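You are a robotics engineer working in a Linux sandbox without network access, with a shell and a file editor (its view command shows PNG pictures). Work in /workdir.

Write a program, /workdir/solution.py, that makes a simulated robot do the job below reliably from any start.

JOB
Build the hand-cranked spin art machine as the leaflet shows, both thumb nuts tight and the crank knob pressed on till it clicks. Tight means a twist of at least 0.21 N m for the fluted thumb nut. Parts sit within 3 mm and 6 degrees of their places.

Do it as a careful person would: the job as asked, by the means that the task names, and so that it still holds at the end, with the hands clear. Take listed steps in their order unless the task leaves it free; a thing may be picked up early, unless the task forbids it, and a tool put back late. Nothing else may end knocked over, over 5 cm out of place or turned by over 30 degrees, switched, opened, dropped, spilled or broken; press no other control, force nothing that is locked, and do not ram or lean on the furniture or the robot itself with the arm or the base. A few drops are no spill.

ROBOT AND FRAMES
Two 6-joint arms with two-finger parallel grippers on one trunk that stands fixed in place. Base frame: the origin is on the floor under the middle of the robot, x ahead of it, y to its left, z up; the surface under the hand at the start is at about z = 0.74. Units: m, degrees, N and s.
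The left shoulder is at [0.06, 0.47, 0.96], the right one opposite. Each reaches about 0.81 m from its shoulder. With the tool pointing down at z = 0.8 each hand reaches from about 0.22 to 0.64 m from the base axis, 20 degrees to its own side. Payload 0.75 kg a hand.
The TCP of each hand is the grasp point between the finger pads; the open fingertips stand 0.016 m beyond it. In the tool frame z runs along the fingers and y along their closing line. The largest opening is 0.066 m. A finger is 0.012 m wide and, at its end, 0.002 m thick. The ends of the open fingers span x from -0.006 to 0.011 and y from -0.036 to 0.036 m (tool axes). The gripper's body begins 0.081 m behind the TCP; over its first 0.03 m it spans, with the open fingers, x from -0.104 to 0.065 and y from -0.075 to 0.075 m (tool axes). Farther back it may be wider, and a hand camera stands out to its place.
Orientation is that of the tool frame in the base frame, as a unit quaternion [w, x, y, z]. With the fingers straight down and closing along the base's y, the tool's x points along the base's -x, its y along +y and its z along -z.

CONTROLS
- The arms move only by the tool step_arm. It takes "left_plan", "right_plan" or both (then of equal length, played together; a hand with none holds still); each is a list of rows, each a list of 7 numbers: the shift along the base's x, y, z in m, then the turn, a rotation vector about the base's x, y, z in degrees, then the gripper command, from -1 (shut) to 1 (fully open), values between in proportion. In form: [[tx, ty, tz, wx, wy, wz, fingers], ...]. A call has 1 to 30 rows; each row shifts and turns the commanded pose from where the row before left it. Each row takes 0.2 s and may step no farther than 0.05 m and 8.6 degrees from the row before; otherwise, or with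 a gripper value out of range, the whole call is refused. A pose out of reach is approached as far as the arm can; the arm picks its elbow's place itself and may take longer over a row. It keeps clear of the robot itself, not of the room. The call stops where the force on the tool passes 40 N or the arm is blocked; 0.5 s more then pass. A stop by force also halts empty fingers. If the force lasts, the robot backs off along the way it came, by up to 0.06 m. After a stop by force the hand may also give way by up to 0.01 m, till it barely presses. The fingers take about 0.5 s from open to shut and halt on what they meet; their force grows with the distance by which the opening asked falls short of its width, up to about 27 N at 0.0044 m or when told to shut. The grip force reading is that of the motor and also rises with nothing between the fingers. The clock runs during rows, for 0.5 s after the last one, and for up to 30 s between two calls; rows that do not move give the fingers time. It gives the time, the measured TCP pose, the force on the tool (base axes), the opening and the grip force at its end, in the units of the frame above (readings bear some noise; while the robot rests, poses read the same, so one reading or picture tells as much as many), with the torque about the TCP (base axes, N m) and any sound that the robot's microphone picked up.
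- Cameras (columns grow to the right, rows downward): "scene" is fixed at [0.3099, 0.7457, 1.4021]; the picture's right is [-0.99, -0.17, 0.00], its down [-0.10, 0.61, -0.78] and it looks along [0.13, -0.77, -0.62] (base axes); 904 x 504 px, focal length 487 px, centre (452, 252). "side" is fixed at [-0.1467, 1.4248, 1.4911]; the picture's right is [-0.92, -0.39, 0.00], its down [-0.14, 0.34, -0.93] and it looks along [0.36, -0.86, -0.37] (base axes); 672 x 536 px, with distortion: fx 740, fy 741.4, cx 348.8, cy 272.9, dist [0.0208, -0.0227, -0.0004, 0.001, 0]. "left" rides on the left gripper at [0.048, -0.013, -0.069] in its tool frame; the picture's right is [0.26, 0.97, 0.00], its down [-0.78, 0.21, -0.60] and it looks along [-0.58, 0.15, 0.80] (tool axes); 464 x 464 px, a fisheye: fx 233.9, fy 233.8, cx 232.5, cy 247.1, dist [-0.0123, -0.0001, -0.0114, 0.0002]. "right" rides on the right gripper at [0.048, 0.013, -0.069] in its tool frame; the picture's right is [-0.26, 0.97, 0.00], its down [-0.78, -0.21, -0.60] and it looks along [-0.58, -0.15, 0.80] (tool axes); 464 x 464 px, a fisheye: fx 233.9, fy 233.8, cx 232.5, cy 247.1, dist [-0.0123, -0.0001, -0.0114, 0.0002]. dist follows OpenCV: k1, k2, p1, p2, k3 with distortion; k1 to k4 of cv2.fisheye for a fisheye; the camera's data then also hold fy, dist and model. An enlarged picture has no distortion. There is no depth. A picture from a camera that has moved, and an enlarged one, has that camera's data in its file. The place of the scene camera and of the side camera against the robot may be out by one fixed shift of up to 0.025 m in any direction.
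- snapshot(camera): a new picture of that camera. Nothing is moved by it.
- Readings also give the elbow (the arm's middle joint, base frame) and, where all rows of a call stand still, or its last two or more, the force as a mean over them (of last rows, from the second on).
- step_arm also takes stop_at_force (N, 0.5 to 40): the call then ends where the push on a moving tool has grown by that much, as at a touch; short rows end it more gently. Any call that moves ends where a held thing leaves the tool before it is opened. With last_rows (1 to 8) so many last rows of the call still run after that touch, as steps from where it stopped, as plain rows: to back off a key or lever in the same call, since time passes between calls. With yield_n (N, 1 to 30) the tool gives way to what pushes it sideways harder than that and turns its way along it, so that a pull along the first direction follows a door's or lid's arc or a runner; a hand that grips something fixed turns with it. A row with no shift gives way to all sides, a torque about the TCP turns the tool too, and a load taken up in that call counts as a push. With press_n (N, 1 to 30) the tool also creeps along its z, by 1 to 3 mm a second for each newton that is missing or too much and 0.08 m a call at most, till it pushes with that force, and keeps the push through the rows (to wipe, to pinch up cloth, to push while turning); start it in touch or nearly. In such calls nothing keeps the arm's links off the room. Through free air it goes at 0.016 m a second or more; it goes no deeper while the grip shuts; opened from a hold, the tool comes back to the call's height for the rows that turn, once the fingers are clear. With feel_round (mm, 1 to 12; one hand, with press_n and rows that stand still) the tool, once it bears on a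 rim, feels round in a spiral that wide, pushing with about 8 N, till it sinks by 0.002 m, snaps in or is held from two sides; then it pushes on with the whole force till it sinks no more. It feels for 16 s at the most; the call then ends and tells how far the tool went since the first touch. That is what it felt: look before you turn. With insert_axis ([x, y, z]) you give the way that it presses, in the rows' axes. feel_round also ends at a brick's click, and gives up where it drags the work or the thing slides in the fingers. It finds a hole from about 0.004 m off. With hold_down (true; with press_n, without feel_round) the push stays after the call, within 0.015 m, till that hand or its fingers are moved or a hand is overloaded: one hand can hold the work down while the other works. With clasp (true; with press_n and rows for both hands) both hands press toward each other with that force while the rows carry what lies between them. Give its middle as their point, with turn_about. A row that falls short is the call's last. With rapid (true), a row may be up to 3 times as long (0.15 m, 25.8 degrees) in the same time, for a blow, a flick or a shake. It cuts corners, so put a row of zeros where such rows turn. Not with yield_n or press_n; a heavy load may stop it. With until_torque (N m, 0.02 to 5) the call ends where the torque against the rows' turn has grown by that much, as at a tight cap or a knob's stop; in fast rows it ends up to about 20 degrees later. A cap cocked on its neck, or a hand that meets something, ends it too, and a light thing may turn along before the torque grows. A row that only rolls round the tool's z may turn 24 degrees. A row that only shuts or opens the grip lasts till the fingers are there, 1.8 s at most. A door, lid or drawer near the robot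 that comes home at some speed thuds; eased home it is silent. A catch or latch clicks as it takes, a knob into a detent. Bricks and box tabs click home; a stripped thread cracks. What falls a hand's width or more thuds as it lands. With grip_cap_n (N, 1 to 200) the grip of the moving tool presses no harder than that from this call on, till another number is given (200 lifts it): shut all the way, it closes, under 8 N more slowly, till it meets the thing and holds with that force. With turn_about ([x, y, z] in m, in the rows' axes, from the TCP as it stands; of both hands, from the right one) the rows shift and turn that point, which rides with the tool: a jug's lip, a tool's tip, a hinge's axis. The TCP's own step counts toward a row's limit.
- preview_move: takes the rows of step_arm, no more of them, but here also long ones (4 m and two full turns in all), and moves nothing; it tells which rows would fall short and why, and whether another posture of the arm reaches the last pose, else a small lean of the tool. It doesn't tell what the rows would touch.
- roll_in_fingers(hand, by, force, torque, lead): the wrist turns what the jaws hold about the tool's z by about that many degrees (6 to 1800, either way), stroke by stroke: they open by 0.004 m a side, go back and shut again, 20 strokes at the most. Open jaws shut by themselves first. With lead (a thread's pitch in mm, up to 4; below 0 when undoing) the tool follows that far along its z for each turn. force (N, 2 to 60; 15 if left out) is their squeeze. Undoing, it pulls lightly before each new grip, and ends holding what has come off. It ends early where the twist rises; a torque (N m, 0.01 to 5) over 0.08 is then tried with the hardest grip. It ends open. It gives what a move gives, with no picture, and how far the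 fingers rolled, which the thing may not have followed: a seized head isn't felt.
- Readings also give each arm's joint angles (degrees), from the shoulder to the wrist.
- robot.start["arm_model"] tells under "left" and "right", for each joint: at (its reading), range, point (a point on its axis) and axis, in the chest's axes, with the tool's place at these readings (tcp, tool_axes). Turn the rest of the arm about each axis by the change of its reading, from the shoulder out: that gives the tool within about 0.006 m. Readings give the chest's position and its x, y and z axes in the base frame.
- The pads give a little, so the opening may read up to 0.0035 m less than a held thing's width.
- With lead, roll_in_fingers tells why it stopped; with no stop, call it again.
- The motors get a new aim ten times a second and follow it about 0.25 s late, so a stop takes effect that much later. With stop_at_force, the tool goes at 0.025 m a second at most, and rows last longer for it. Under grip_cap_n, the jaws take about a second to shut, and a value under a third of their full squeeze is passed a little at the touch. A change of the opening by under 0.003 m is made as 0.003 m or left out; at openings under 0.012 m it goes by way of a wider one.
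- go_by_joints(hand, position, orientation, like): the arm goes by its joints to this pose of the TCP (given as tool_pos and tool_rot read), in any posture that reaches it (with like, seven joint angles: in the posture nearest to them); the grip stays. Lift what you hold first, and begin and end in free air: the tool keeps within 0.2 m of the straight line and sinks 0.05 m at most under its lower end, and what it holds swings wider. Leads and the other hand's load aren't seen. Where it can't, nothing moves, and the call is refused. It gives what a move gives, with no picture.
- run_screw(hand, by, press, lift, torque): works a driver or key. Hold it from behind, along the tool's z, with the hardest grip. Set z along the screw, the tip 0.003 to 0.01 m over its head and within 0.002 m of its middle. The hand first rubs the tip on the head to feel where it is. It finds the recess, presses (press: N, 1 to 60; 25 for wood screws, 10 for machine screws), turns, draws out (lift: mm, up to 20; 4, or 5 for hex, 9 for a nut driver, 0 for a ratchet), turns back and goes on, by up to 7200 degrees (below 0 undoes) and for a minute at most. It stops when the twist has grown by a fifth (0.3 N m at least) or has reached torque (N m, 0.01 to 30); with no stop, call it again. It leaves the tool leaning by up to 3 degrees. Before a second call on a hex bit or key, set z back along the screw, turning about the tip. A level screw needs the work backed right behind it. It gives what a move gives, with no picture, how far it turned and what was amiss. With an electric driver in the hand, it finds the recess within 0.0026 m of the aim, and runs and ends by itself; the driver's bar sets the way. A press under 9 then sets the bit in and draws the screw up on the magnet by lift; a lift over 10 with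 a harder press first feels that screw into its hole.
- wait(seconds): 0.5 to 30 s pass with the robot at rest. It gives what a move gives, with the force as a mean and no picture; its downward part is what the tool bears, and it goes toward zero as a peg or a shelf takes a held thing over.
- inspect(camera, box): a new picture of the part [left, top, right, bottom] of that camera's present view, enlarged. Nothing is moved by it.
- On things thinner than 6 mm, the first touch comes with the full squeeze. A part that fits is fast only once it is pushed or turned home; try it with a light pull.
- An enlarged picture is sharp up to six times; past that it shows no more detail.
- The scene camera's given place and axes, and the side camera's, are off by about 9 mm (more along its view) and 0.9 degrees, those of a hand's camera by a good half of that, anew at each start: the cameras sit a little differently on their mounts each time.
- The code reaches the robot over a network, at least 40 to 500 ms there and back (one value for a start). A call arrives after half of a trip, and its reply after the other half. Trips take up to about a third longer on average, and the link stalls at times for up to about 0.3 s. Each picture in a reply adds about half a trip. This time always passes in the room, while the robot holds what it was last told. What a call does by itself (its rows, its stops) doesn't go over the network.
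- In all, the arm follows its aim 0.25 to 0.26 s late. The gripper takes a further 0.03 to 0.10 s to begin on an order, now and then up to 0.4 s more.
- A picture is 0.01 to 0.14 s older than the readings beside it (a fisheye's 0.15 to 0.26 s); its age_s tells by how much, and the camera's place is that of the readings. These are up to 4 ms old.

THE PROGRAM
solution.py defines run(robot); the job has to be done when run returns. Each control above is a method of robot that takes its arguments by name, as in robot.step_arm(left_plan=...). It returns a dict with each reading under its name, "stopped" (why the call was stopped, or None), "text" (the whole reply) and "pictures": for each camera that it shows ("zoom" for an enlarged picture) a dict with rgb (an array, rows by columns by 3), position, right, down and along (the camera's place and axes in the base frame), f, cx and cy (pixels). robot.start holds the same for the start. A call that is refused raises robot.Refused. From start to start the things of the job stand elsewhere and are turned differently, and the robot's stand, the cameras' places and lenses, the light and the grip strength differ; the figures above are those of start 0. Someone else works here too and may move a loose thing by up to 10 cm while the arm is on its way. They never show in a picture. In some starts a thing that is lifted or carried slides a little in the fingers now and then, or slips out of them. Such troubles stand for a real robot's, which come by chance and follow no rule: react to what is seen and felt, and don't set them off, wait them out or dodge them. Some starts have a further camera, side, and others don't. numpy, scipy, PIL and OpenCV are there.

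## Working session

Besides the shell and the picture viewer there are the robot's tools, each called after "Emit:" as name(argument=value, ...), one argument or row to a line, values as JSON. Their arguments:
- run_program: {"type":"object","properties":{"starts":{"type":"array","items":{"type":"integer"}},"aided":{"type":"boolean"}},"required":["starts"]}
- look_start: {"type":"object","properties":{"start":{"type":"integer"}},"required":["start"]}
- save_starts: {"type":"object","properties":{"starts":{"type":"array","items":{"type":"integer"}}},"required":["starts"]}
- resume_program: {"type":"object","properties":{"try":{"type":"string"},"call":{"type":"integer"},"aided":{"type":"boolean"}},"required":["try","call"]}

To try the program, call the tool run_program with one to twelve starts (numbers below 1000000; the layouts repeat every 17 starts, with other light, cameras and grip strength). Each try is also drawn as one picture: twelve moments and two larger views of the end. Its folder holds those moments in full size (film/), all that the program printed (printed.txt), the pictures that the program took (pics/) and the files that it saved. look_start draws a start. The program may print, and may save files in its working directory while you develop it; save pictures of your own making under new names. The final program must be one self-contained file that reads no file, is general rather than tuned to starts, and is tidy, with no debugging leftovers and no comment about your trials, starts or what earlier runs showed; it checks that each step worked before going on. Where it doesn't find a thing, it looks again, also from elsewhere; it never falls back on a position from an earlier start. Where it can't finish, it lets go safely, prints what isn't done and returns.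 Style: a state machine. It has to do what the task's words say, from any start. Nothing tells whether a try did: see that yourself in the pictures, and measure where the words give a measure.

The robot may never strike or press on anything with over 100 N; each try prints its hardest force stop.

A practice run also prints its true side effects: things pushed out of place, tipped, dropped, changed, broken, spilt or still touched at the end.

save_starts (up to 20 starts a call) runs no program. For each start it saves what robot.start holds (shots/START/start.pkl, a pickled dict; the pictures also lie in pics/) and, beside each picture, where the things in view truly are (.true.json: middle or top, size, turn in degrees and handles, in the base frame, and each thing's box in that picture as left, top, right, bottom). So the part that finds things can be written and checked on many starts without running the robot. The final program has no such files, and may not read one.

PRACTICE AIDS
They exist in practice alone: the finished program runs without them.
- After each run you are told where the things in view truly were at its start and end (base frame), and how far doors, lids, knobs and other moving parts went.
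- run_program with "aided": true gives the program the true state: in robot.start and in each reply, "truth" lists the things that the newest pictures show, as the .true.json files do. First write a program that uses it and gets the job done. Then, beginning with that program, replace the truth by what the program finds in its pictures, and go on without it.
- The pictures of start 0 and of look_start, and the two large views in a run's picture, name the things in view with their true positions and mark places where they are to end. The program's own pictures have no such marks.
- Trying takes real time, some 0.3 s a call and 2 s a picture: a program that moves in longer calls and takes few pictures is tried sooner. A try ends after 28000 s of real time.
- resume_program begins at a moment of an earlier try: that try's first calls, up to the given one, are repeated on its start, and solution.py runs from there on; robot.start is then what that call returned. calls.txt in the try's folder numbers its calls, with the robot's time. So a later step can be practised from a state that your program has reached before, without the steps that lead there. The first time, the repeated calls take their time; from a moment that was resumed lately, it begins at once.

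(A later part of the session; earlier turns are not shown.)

```bash
cd /workdir; cut -c1-260 runs/017_start11/log.txt
```

```text
80 0s INSERT 0 bush
83 108s   hold True 88 moved(tool) [ 0.   0.  -0.1 -0.  -0.2  0. ] open 18.7
83 108s   obs l d [ 1.8 -0.8 -0.6  0.  -0.  -0. ] base:94
84 110s   sink to 38.0 [ 0.2 -0.4 38.4  0.  -0.1 -0.2]
90 116s   feed to 28.0 True (0.3 -0.7|38.2)(0.0 0.0|35.5)(-0.3 0.5|33.9)(-0.3 -0.1|30.3)(-0.2 -0.0|29.9)(-0.1 0.1|26.3) [ 0.4 -0.2 -0.1] F [-9.6 15.5  2.4]
91 118s   sink to 2.0 [-0.5 -0.4  0.9  0.  -0.2  0.2]
91 118s   feed to 1.0 True  [ 0.  -0.2  0.2] F [-9.3 14.1  3.9]
91 118s RELEASE 0 bush
93 122s CHECK 0 bush
96 123s   obs l d [ 0.  -0.1 -0.1 -0.  -0.   0. ] base:91
96 123s   alone bush 79 [-0.2 -0.1  1.3 -0.1  0.1  0. ]
96 123s CHOOSE 1 bush
96 123s   plan 2.5 left bush [282.1 197.3] lean 4 seat cpu 0.4
96 123s APPROACH 1 bush
99 128s   obs l d [ 0.2 -0.4 -0.1  0.   0.   0. ] base:90
99 128s   obs l d [ 0.   0.7 -0.5 -0.  -0.   0.1] ~crank arm:0 bush:96 bush:80 ~knob:29 bridge:91 bowl:79 ~ring:0
99 128s   doubted knob [243.1 166.9]
100 128s   obs l d [ 0.  -0.  -0.2 -0.  -0.   0. ] bush:71
100 128s   plan 2.2 left bush [281.9 196.7] lean 0 seat cpu 0.4
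100 128s TAKE 1 bush
101 130s   home 1.7 in 1 [-1.2 -0.7 -1.8 -0.2 -0.5 -0.1]
105 133s   obs l d [-0.1 -0.  -0.2 -0.  -0.  -0. ] bush:80
112 140s   hold True 83 moved(tool) [-0.2 -0.1 -0.7  0.5  0.   0. ] open 18.5
112 140s CARRY 1 bush
113 143s INSERT 1 bush
116 145s   hold True 84 moved(tool) [ 0.1  0.1 -0.2 -0.4 -0.2 -0. ] open 18.5
116 145s   obs l d [ 0.5  0.  -0.3 -0.  -0.  -0. ] base:97
117 147s   sink to 38.0 [ 0.8  1.2 38.9  0.2  0.1 -0. ]
119 149s   home 0.8 in 2 [ 0.6  0.5 -0.1  0.   0.2  0.2]
125 155s   feed to 28.0 True (0.9 -0.6|37.9)(0.1 -0.3|36.3)(-1.0 0.2|34.0)(-0.7 0.7|30.8)(-0.6 -0.3|29.3)(-1.0 0.1|27.8) [ 0.1  0.8 -0. ] F [-6.1  8.7  2.3]
126 157s   sink to 2.0 [-1.2  0.4  2.1  0.   0.2 -0.1]
127 158s   feed to 1.0 True (-0.9 0.7|1.4) [ 0.1  0.2 -0.1] F [-4.7  7.4  4.5]
127 158s RELEASE 1 bush
129 162s CHECK 1 bush
132 163s   obs l d [-0.  0. -0. -0. -0. -0.] base:95
132 163s   alone bush 73 [-0.7  0.5  1.1 -0.   0.1 -0. ]
132 163s CHOOSE 2 bush
132 163s   plan 3.1 left bush [212.3  78.9] lean 8 seat cpu 0.2
132 163s APPROACH 2 bush
135 170s   obs l d [-0.1  0.8 -0.2  0.1 -0.  -0. ] bush:90 nut:95 pillar:74
136 170s   obs l d [-0.1 -0.1 -0.5 -0.1 -0.   0. ] bush:82
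136 170s   plan 2.7 left bush [212.3  79.1] lean 8 seat cpu 0.2
136 170s TAKE 2 bush
140 174s   obs l d [ 0.2  0.1 -0.2 -0.   0.   0. ] bush:87
147 181s   hold True 88 moved(tool) [-0.2 -0.   0.5  0.  -0.  -0. ] open 18.5
147 181s CARRY 2 bush
148 187s INSERT 2 bush
151 188s   hold True 85 moved(tool) [ 0.   0.  -0.2 -0.  -0.2  0. ] open 18.5
151 188s   obs l d [ 0.2 -0.  -0.2 -0.  -0.   0. ] base:97
152 190s   sink to 38.0 [ 0.4 -0.5 38.7 -0.2 -0.3  0. ]
158 197s   feed to 28.0 True (0.1 -0.4|37.5)(0.1 -0.2|36.8)(0.4 -0.7|34.3)(0.4 -0.5|34.2)(-0.6 0.6|30.7)(-0.6 0.6|28.4) [0.4 0.  0.3] F [-1.8  1.5  3.3]
159 199s   sink to 2.0 [-0.9  0.5  1.1  0.2  0.2 -0.1]
159 199s   feed to 1.0 True  [ 0.2  0.2 -0.1] F [ 2.9 -3.7  3.2]
159 199s RELEASE 2 bush
161 203s CHECK 2 bush
164 204s   obs l d [-0.  0. -0. -0.  0.  0.] base:94
164 204s   alone bush 78 [-0.7  0.5  0.8  0.   0.4 -0. ]
164 204s CHOOSE 3 crank gear
164 204s   plan 0.4 right crank gear [ 548.4 -231. ] lean 0 seat cpu 0.3
164 204s APPROACH 3 crank gear
168 214s   obs r d [-0.2 -1.4  1.1  0.   0.  -0.1] crank gear:76 nut:92 ~bridge:0
169 214s   obs r d [-0.  -0.1  0.1 -0.  -0.  -0. ] crank gear:79
170 214s   square False -0.0 vs base 5.6
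170 214s   plan 0.0 right crank gear [ 548.4 -230.4] lean 0 seat cpu 0.2
170 214s TAKE 3 crank gear
171 216s   home 2.2 in 1 [ 2.1 -0.   0.1  0.2 -0.3 -0.2]
175 219s   obs r d [-0.1 -0.1  0.1  0.  -0.  -0. ] crank gear:83
182 226s   hold True 85 moved(tool) [-0.9 -0.1 -1.8  0.2 -0.   0.3] open 20.9
182 226s CARRY 3 crank gear
183 230s INSERT 3 crank gear
186 231s   hold True 88 moved(tool) [ 0.1  0.1 -0.1 -0.2  0.3 -0.1] open 20.9
186 231s   obs r d [-0.  -0.3 -0.3 -0.1  0.  -0. ] base:86
187 234s   sink to 30.0 [-0.7  0.4 27.9  0.   0.3 -0. ]
199 246s   feed to 20.0 True (-0.2 1.4|26.4)(-0.3 1.5|26.3)(-0.2 1.6|26.1)(-0.2 1.6|26.1)(-0.5 2.4|23.8)(-0.5 2.4|23.8)(-0.5 2.4|23.3)(-0.5 2.5|23.3)(-0.5 2.4|21.5)(-0.6 2.4|21.4)(-0.5 2.3|21.4)(-0.7 2.3|20.8) [0.3 0.3 0.4] F [ 8.8 13.3  0.1]
200 248s   sink to 2.0 [-0.3  2.9  5.7  0.4 -0.   0.1]
209 258s   feed to 1.0 True (-0.2 2.7|5.6)(-0.5 2.6|4.0)(-0.3 2.6|4.1)(-0.5 2.5|3.9)(-0.1 2.6|3.8)(-0.7 2.8|2.9)(-0.3 2.6|3.0)(-0.7 2.7|2.2)(-0.4 2.5|1.9) [ 0.2 -0.1  4.8] F [ 8.5 13.7 -0.9]
209 258s RELEASE 3 crank gear
211 262s CHECK 3 crank gear
214 263s   obs r d [ 0.   0.1  0.3  0.  -0.  -0. ] base:87
214 263s   alone crank gear 81 [ 0.2  3.1  1.  -0.1  0.2  3.6]
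214 263s SETBACK the crank gear is not in its seat
214 263s RECOVER 3 crank gear
217 267s CHOOSE 3 crank gear
217 267s   plan 0.1 right crank gear [385.1 -32.6] lean 0 seat cpu 0.2
217 267s APPROACH 3 crank gear
220 270s   obs r d [-0.1  0.  -0.   0.  -0.  -0. ] base:86
220 270s   obs r d [-0.4 -0.4  0.3 -0.   0.1 -0. ] nut:98 pillar:100 bridge:92 crank gear:79
221 270s   obs r d [-0.  -0.  -0.1 -0.   0.  -0. ] crank gear:80
222 270s   square False 0.1 vs base 3.6
222 270s   plan 0.0 right crank gear [384.9 -32.7] lean 0 seat cpu 0.2
222 270s TAKE 3 crank gear
226 275s   obs r d [ 0.2 -0.1  0.   0.   0.  -0. ] crank gear:86
229 279s   home 0.8 in 1 [ 0.4  0.5  0.8 -0.4  0.4  0.2]
234 283s   hold True 84 moved(tool) [ 1.  -0.  11.2 -0.1 -0.7  1.5] open 20.9
234 283s CARRY 3 crank gear
235 286s INSERT 3 crank gear
238 287s   hold True 87 moved(tool) [-0.   0.   0.2 -0.1  0.2  0. ] open 20.9
238 287s   obs r d [-0.1 -0.  -0.1 -0.  -0.   0. ] base:82
239 290s   sink to 30.0 [ 0.7 -1.  28.7 -0.3 -0.1  0.2]
240 291s   home 0.6 in 1 [-0.5 -0.2 -0.4 -0.1  0.1  0.2]
251 302s   feed to 20.0 True (-0.3 1.3|27.3)(-0.2 1.7|26.8)(-1.5 1.5|24.5)(-1.5 1.5|24.4)(-1.7 1.7|23.6)(-1.6 1.7|23.2)(-1.6 1.7|22.7)(-1.7 1.6|21.4)(-1.7 1.6|21.3)(-1.6 1.6|21.1)(-1.6 1.6|21.0) [-0.1  0.4  0.5] F [-8.4 -8.4  2.4]
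252 304s   sink to 2.0 [-0.1  3.1  4.8  0.4 -0.2  0.1]
258 311s   feed to 1.0 True (-0.1 3.0|4.7)(-0.3 3.1|4.6)(0.0 3.0|3.0)(-0.3 3.1|3.0)(-0.3 3.0|2.9)(-0.4 3.0|0.8) [ 0.5 -0.2  5. ] F [ 2.8  5.6 -2. ]
258 311s RELEASE 3 crank gear
260 314s CHECK 3 crank gear
263 315s   obs r d [-0.   0.1  0.1  0.  -0.  -0. ] base:87
263 315s   alone crank gear 79 [-0.   3.6  1.1 -0.1  0.3  0.2]
263 315s SETBACK the crank gear is not in its seat
263 315s RECOVER 3 crank gear
266 320s CHOOSE 3 crank gear
266 320s   plan 0.1 right crank gear [384.6 -32.7] lean 4 seat cpu 0.2
266 320s APPROACH 3 crank gear
269 323s   obs r d [ 0.  -0.1  0.2  0.  -0.   0. ] base:83
269 323s   obs r d [-0.1 -0.1  0.4  0.   0.  -0. ] nut:98 pillar:95 bridge:94 ~bowl:78 crank gear:75
270 323s   obs r d [ 0.  -0.  -0.1  0.   0.   0. ] crank gear:82
271 323s   square False 0.2 vs base 0.2
271 323s   plan 0.0 right crank gear [384.5 -32.4] lean 4 seat cpu 0.2
271 323s TAKE 3 crank gear
275 328s   obs r d [-0.   0.  -0.1 -0.   0.  -0. ] crank gear:87
277 331s   home 0.5 in 1 [-0.2 -0.3 -0.5 -0.1  0.1 -0.2]
279 333s   home 0.6 in 1 [ 0.2  0.3  1.1 -0.2  0.1 -0.1]
284 337s   hold True 87 moved(tool) [ 0.2 -0.   1.1 -0.2 -0.2 -0.1] open 20.9
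284 337s CARRY 3 crank gear
285 339s INSERT 3 crank gear
288 340s   hold True 90 moved(tool) [-0.1 -0.   0.1 -0.1  0.   0.1] open 20.9
288 340s   obs r d [-0.1 -0.1 -0.1 -0.   0.   0. ] base:78
289 343s   sink to 30.0 [-1.6 -1.2 27.8 -0.2  0.3 -0.2]
290 344s   home 0.5 in 1 [-0.1  0.3  0.2  0.2 -0.1 -0.2]
311 366s   feed to 20.0 True (0.2 0.7|28.1)(0.2 0.7|28.0)(-0.2 -0.2|28.1)(-0.1 -0.0|28.1)(0.0 0.2|28.1)(0.0 3.2|25.7)(-0.4 3.1|25.6)(-0.4 3.0|25.6)(-0.5 2.9|25.6)(-2.1 1.7|24.0)(-1.9 1.7|23.6)(-1.9 1.8|23.5)(-1.9 1.8|23.0)(-1.8 1.7|22.8)(-1.8 1.7|22.6)(-1.7 1.
312 368s   sink to 2.0 [-0.1  3.5  7.2  0.6 -0.3  0.1]
327 385s   feed to 1.0 True (-0.2 3.4|7.0)(-0.2 3.5|6.9)(-0.1 3.5|7.0)(-0.3 3.8|6.7)(-0.0 3.2|6.2)(-0.4 3.3|6.2)(-0.6 3.5|5.3)(-0.3 3.2|5.2)(-0.4 3.3|5.2)(-0.2 3.3|5.0)(-0.3 3.3|3.3)(-0.0 3.2|3.4)(-0.0 3.3|3.5)(0.1 3.0|3.3)(-0.5 3.4|0.7) [ 0.7  0.1 -7. ] F [16
327 385s RELEASE 3 crank gear
329 388s CHECK 3 crank gear
332 390s   obs r d [-0.  -0.   0.1  0.   0.   0. ] base:80
332 390s   alone crank gear 37 [ 0.6  0.2  2.  -0.1  0.7 -2.3]
332 390s SETBACK the crank gear is not in its seat
332 390s RECOVER 3 crank gear
335 394s CHOOSE 3 crank gear
335 394s SEARCH 3 crank gear
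338 398s   obs r d [ 0.1  0.6  0.   0.1  0.  -0. ] base:76
338 398s   obs r d [-0.1 -1.   0.  -0.  -0.1  0.1] nut:99 nut:89 pillar:98 bridge:96
339 398s   obs r d [-0.   0.1 -0.1 -0.  -0.  -0. ] knob:86
339 398s   found [('knob', 86, (248, 168))] missing ['crank gear']
342 404s   obs r d [-0.3  0.2  0.1  0.1  0.   0. ] base:80
342 404s   obs r d [ 0.2 -0.4  0.1 -0.1 -0.   0. ] double gear:85 nut:96 pillar:76 bridge:96 canvas:100
342 404s   found [] missing ['crank gear']
346 413s   obs l d [-0.9 -0.7  0.4 -0.2 -0.  -0. ] base:81
346 413s   obs l d [ 0.5  1.  -0.2  0.2 -0.  -0. ] nut:83 pillar:73 bridge:100 bowl:94 knob:97
346 413s   found [] missing ['crank gear']
350 423s   obs r d [ 0.2 -0.8  0.2 -0.   0.   0. ] double gear:91 nut:97 bridge:95 teal bottle:91 spindle gear:91
350 423s   found [] missing ['crank gear']
354 432s   obs l d [ 0.1 -0.4 -0.2 -0.  -0.   0. ] base:77
354 432s   obs l d [-0.1  0.5 -0.1  0.1 -0.   0. ] ~crank arm:0 nut:94 pillar:63 bridge:95 bowl:86 knob:92
354 432s   found [] missing ['crank gear']
357 437s   obs l d [-0.  -0.3 -0.  -0.  -0.   0. ] base:72
357 437s   obs l d [-0.2  0.7  0.   0.1 -0.   0. ] crank arm:88 bridge:100 ring:84
357 437s   found [] missing ['crank gear']
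361 445s   obs r d [-0.2 -0.2 -0.1 -0.   0.  -0. ] base:66
361 445s   obs r d [-0.4 -0.1 -0.2  0.   0.  -0.1] cradle:96 double gear:89 nut:98 pillar:74 ~bridge:100 teal bottle:89 spindle gear:92 canvas:100 pink bottle:93
361 445s   found [] missing ['crank gear']
364 450s   obs r d [-0.1 -0.3  0.3 -0.  -0.   0. ] teal bottle:68 spindle gear:74
364 450s   found [] missing ['crank gear']
368 460s   obs l d [-0.5  0.4  0.9  0.   0.1 -0.1] crank arm:79 ring:92
368 460s   found [] missing ['crank gear']
371 465s   obs l d [ 0.1  0.9  0.4 -0.  -0.1 -0.1] bowl:89 ring:88
371 465s   found [] missing ['crank gear']
371 465s CHOOSE 3 crank gear
371 465s SEARCH 3 crank gear
375 473s   obs r d [-0.2  0.8 -0.1  0.2  0.   0. ] base:81
375 473s   obs r d [ 0.1 -1.   0.1 -0.1  0.   0.1] double gear:92 nut:98 pillar:83 nut:95 pillar:90 bridge:99 ~canvas:100
375 473s   found [] missing ['crank gear']
378 477s   obs r d [-0.1  0.2  0.   0.  -0.   0. ] base:81
378 477s   obs r d [ 0.1 -0.6  0.3 -0.1  0.   0. ] double gear:87 nut:96 pillar:78 nut:99 pillar:87 bridge:96 ~canvas:0
378 477s   found [] missing ['crank gear']
381 482s   obs r d [0. 0. 0. 0. 0. 0.] ~base:53
381 482s   obs r d [ 0.2 -0.5 -0.6  0.   0.   0. ] double gear:92 nut:94 pillar:67 nut:86 bridge:95 canvas:100 pink bottle:99
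381 482s   found [] missing ['crank gear']
384 486s   obs r d [ 0.1 -0.6  0.3 -0.1 -0.  -0.1] nut:96 bridge:96
384 486s   found [] missing ['crank gear']
388 496s   obs l d [-0.3 -0.7  0.  -0.1  0.   0.1] base:77
388 496s   obs l d [-0.1  0.6 -0.2  0.1 -0.  -0. ] crank arm:70 bridge:100 bowl:83 ring:86
388 496s   found [] missing ['crank gear']
391 502s   obs l d [ 0.  -0.4  0.1 -0.1 -0.   0. ] base:90
391 502s   obs l d [-0.1  0.5  0.2  0.1  0.1  0. ] crank arm:97 nut:76 pillar:94 bridge:96 bowl:85 ring:87 knob:97
391 502s   found [] missing ['crank gear']
395 509s   obs r d [-0.5 -0.5 -0.6 -0.1  0.   0.1] base:96
395 509s   obs r d [ 0.3  0.5  0.5  0.  -0.1  0. ] cradle:93 double gear:89 ~nut:0 pillar:97 ~bridge:87 teal bottle:93 spindle gear:89 canvas:95 pink bottle:94
395 509s   found [] missing ['crank gear']
398 514s   obs r d [ 0.  -0.1  0.5 -0.   0.   0. ] cradle:89 double gear:84 teal bottle:69 spindle gear:84 ~canvas:50 pink bottle:93
398 514s   found [] missing ['crank gear']
402 522s   obs l d [-0.6  0.2  0.2  0.   0.1 -0.1] crank arm:94 bowl:81 ~ring:0
402 522s   found [] missing ['crank gear']
405 528s   obs l d [-0.2 -0.2  0.3 -0.1  0.  -0. ] ring:84
405 528s   found [] missing ['crank gear']
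405 528s CHOOSE 3 crank gear
405 528s SEARCH 3 crank gear
409 536s   obs r d [-0.1  0.2  0.   0.1  0.   0. ] base:79
409 536s   obs r d [-0.  -0.7  0.  -0.   0.   0. ] double gear:80 nut:94 pillar:80 nut:96 pillar:94 bridge:99 canvas:100
409 536s   found [] missing ['crank gear']
412 542s   obs r d [ 0.1 -0.  -0.1 -0.  -0.  -0. ] base:77
412 542s   obs r d [ 0.  -0.1  0.2 -0.   0.  -0. ] double gear:88 nut:98 pillar:80 bridge:97
412 542s   found [] missing ['crank gear']
415 547s   obs r d [-0.7  1.5 -0.2  0.1  0.  -0.1] base:64
415 547s   obs r d [ 0.3 -0.8  0.3 -0.1 -0.   0. ] double gear:82 nut:96 pillar:88 bridge:94 teal bottle:90 ~spindle gear:0 canvas:100
415 547s   found [] missing ['crank gear']
418 552s   obs r d [-0.  -1.1 -0.1 -0.1 -0.  -0.1] base:74
418 552s   obs r d [ 0.2  0.7 -0.4  0.  -0.   0. ] double gear:94 nut:93 pillar:86 nut:86 pillar:99 bridge:94 canvas:100 pink bottle:100 knob:87
418 552s   found [] missing ['crank gear']
422 560s   obs l d [-0.  -0.3 -0.1 -0.   0.  -0. ] base:84
422 560s   obs l d [ 0.1  0.4 -0.2  0.1  0.   0.1] crank arm:86 nut:97 pillar:80 bridge:97 bowl:84 ring:85 knob:91
422 560s   found [] missing ['crank gear']
425 564s   obs l d [-0.2 -0.5  0.  -0.   0.  -0. ] base:79
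425 564s   obs l d [ 0.1  0.4  0.1  0.1 -0.   0. ] crank arm:81 bridge:100 ring:88
425 564s   found [] missing ['crank gear']
429 572s   obs r d [ 0.1 -0.5 -0.1 -0.  -0.  -0.1] base:78
429 572s   obs r d [-0.3  0.3  0.1  0.   0.  -0. ] cradle:94 double gear:87 nut:93 pillar:100 bridge:93 teal bottle:92 spindle gear:91 canvas:95
429 572s   found [] missing ['crank gear']
432 578s   obs r d [-0.2 -0.5  0.2 -0.1  0.   0. ] teal bottle:74 spindle gear:74
432 578s   found [] missing ['crank gear']
436 587s   obs l d [-0.1 -0.1  0.2 -0.   0.  -0. ] ring:86
436 587s   found [] missing ['crank gear']
439 593s   obs l d [-0.1 -0.   0.1 -0.1 -0.  -0. ] base:70
439 593s   obs l d [-0.2  0.4  0.2  0.   0.  -0. ] bowl:87 ring:90
439 593s   found [] missing ['crank gear']
439 593s CHOOSE 3 crank gear
439 593s SEARCH 3 crank gear
443 602s   obs r d [ 0.  -1.   0.3 -0.2  0.   0. ] base:90
443 602s   obs r d [ 0.   0.3 -0.2  0.2  0.  -0. ] double gear:86 nut:98 pillar:85 nut:96 pillar:92 bridge:97 ~canvas:100
443 602s   found [] missing ['crank gear']
446 606s   obs r d [-0.1 -0.7  0.3 -0.1  0.   0. ] base:87
446 606s   obs r d [-0.  -0.  -0.   0.1  0.   0. ] double gear:69 nut:94 pillar:86 nut:95 pillar:78 bridge:98 canvas:100
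446 606s   found [] missing ['crank gear']
449 610s   obs r d [ 0.1 -1.1  0.1 -0.1 -0.  -0. ] base:81
449 610s   obs r d [ 0.   0.4 -0.2  0.1  0.  -0. ] double gear:88 nut:95 pillar:62 nut:97 bridge:98 ~canvas:100
449 610s   found [] missing ['crank gear']
452 614s   obs r d [-0.2 -0.3  0.  -0.   0.  -0. ] double gear:91 nut:96 bridge:94 teal bottle:91 spindle gear:85
452 614s   found [] missing ['crank gear']
455 619s   obs r d [-0.1  0.1  0.  -0.  -0.  -0. ] cradle:95 double gear:83 nut:97 pillar:69 bridge:100 teal bottle:91 spindle gear:92 canvas:100 pink bottle:92
455 619s   found [] missing ['crank gear']
459 626s   obs l d [-0.1 -0.3  0.1 -0.   0.   0. ] base:92
459 626s   obs l d [0.  0.4 0.1 0.1 0.  0. ] crank arm:77 bridge:100 bowl:82 ring:84
459 626s   found [] missing ['crank gear']
462 631s   obs l d [ 0.  -0.2  0.  -0.  -0.   0. ] base:62
462 631s   obs l d [-0.   0.4  0.   0.1  0.   0. ] crank arm:87 bridge:99 ring:84
462 631s   found [] missing ['crank gear']
466 641s   obs r d [-0.3 -0.4  0.4 -0.1  0.   0. ] teal bottle:63 spindle gear:74
466 641s   found [] missing ['crank gear']
470 649s   obs l d [-0.2 -0.2  0.1 -0.   0.  -0. ] base:92
470 649s   obs l d [-0.1  0.5  0.1  0.   0.   0. ] ~crank arm:0 bowl:87 ring:85
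470 649s   found [] missing ['crank gear']
473 654s   obs l d [-0.1 -0.1  0.1 -0.   0.  -0. ] ring:89
473 654s   found [] missing ['crank gear']
473 654s CHOOSE 3 crank gear
473 654s SEARCH 3 crank gear
477 662s   obs r d [-0.1 -0.8  0.3 -0.1  0.   0. ] base:87
477 662s   obs r d [-0.1  0.1 -0.2  0.1  0.  -0. ] double gear:81 nut:98 pillar:64 nut:93 bridge:97 canvas:100
477 662s   found [] missing ['crank gear']
480 667s   obs r d [ 0.1 -0.8  0.3 -0.1 -0.   0. ] base:89
480 667s   obs r d [ 0.1  0.3  0.1  0.1  0.  -0. ] double gear:92 nut:100 pillar:96 nut:98 pillar:94 bridge:96 ~canvas:100
480 667s   found [] missing ['crank gear']
484 677s   obs l d [ 0.2 -0.3 -0.  -0.1 -0.  -0. ] base:86
484 677s   obs l d [ 0.1  0.7 -0.   0.   0.  -0. ] ~double gear:0 ~nut:100 ~pillar:0 crank arm:80 nut:87 pillar:65 bridge:97 ~canvas:100
484 677s   found [] missing ['crank gear']
488 688s   obs r d [0. 0. 0. 0. 0. 0.] ~base:45
488 688s   obs r d [-0.2  0.2 -0.2  0.  -0.  -0. ] double gear:93 nut:97 pillar:83 bridge:94 teal bottle:89 spindle gear:89 canvas:100
488 688s   found [] missing ['crank gear']
492 697s   obs l d [0. 0. 0. 0. 0. 0.] ~base:48
492 697s   obs l d [ 0.1  0.5 -0.   0.1 -0.   0. ] bridge:94
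492 697s   found [] missing ['crank gear']
496 706s   obs r d [ 0.2  0.2  0.3  0.  -0.   0. ] cradle:88 double gear:85 nut:89 pillar:97 teal bottle:86 spindle gear:88 canvas:100 pink bottle:97
496 706s   found [] missing ['crank gear']
500 715s   obs l d [ 0.  -0.1  0.1 -0.  -0.  -0. ] base:77
500 715s   obs l d [0.1 0.3 0.  0.1 0.  0. ] crank arm:72 ~nut:0 ~pillar:0 bridge:97 ring:84 knob:93
500 715s   found [] missing ['crank gear']
504 723s   obs r d [ 0.2 -0.7 -0.1 -0.1 -0.  -0.1] base:74
504 723s   obs r d [-0.1  0.4 -0.   0.1  0.  -0. ] cradle:96 double gear:87 nut:96 pillar:72 nut:78 pillar:100 bridge:95 teal bottle:89 spindle gear:88 canvas:100
504 723s   found [] missing ['crank gear']
508 731s   obs l d [ 0.1 -0.   0.1 -0.  -0.   0. ] base:87
508 731s   obs l d [ 0.   0.2 -0.3  0.  -0.  -0. ] ~crank arm:100 bridge:98 bowl:90 ring:90 ~knob:0
508 731s   found [] missing ['crank gear']
511 738s   obs l d [ 0.  -0.1  0.1 -0.  -0.   0. ] ring:85
511 738s   found [] missing ['crank gear']
511 738s CHOOSE 3 crank gear
511 738s SEARCH 3 crank gear
511 738s SETBACK the crank gear is not to be found
511 738s END done 3 real 657 cpu 42
```

```bash
cd /workdir; export OMP_NUM_THREADS=1; cat dev/fv.py; S=1.5 C=2 python3 dev/fv.py 017_start11 186:obs:0 186:obs:1 214:alone:0 214:alone:1
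```

```text
"""fv.py RUN n[:tag][:view index] ... -> dev/m.png"""
from harness import *
from viz import overlay,sheet
import glob
def pic(run,n,meta,white):
    r='/workdir/runs/'+run
    calls=[int(l.split()[0]) for l in open(r+'/calls.txt') if 'snapshot' in l or 'inspect' in l]
    fs=sorted(glob.glob(r+'/pics/*.png'),key=lambda f:int(os.path.basename(f).split('_')[0]))
    return View(dict(meta,rgb=cv2.imread(fs[calls.index(n)-len(calls)])[...,::-1]),white)
def mk(l): return [Thing(k,p,REG[s]) for k,p,s in l]
if __name__=='__main__':
    run=sys.argv[1]; F=pickle.load(open('/workdir/runs/%s/fits.pkl'%run.split(',')[0],'rb')); ims=[]; sc=float(os.environ.get('S',1))
    for a in sys.argv[2:]:
        n,tag,vi=(a.split(':')+['',''])[:3]
        fs=[f for f in F if f['n']==int(n) and f['tag'].startswith(tag)]; f=fs[-1]; subs=mk(f['sub']); th=subs+mk(f['things'])
        if not tag: subs=[t for t in th if t.kind in KIT or t.kind in('base','finger')]
        for k,v in enumerate(f['views']):
            if vi=='' or int(vi)==k:
                V=pic(run,*v); im=overlay(V,f['camera'],subs,th,scale=sc*464/V.rgb.shape[0],gamma=.6,spacing=6); ims.append(cv2.putText(im,a,(4,16),0,.55,(255,0,0),1))
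    sheet(ims,int(os.environ.get('C',3)))
```

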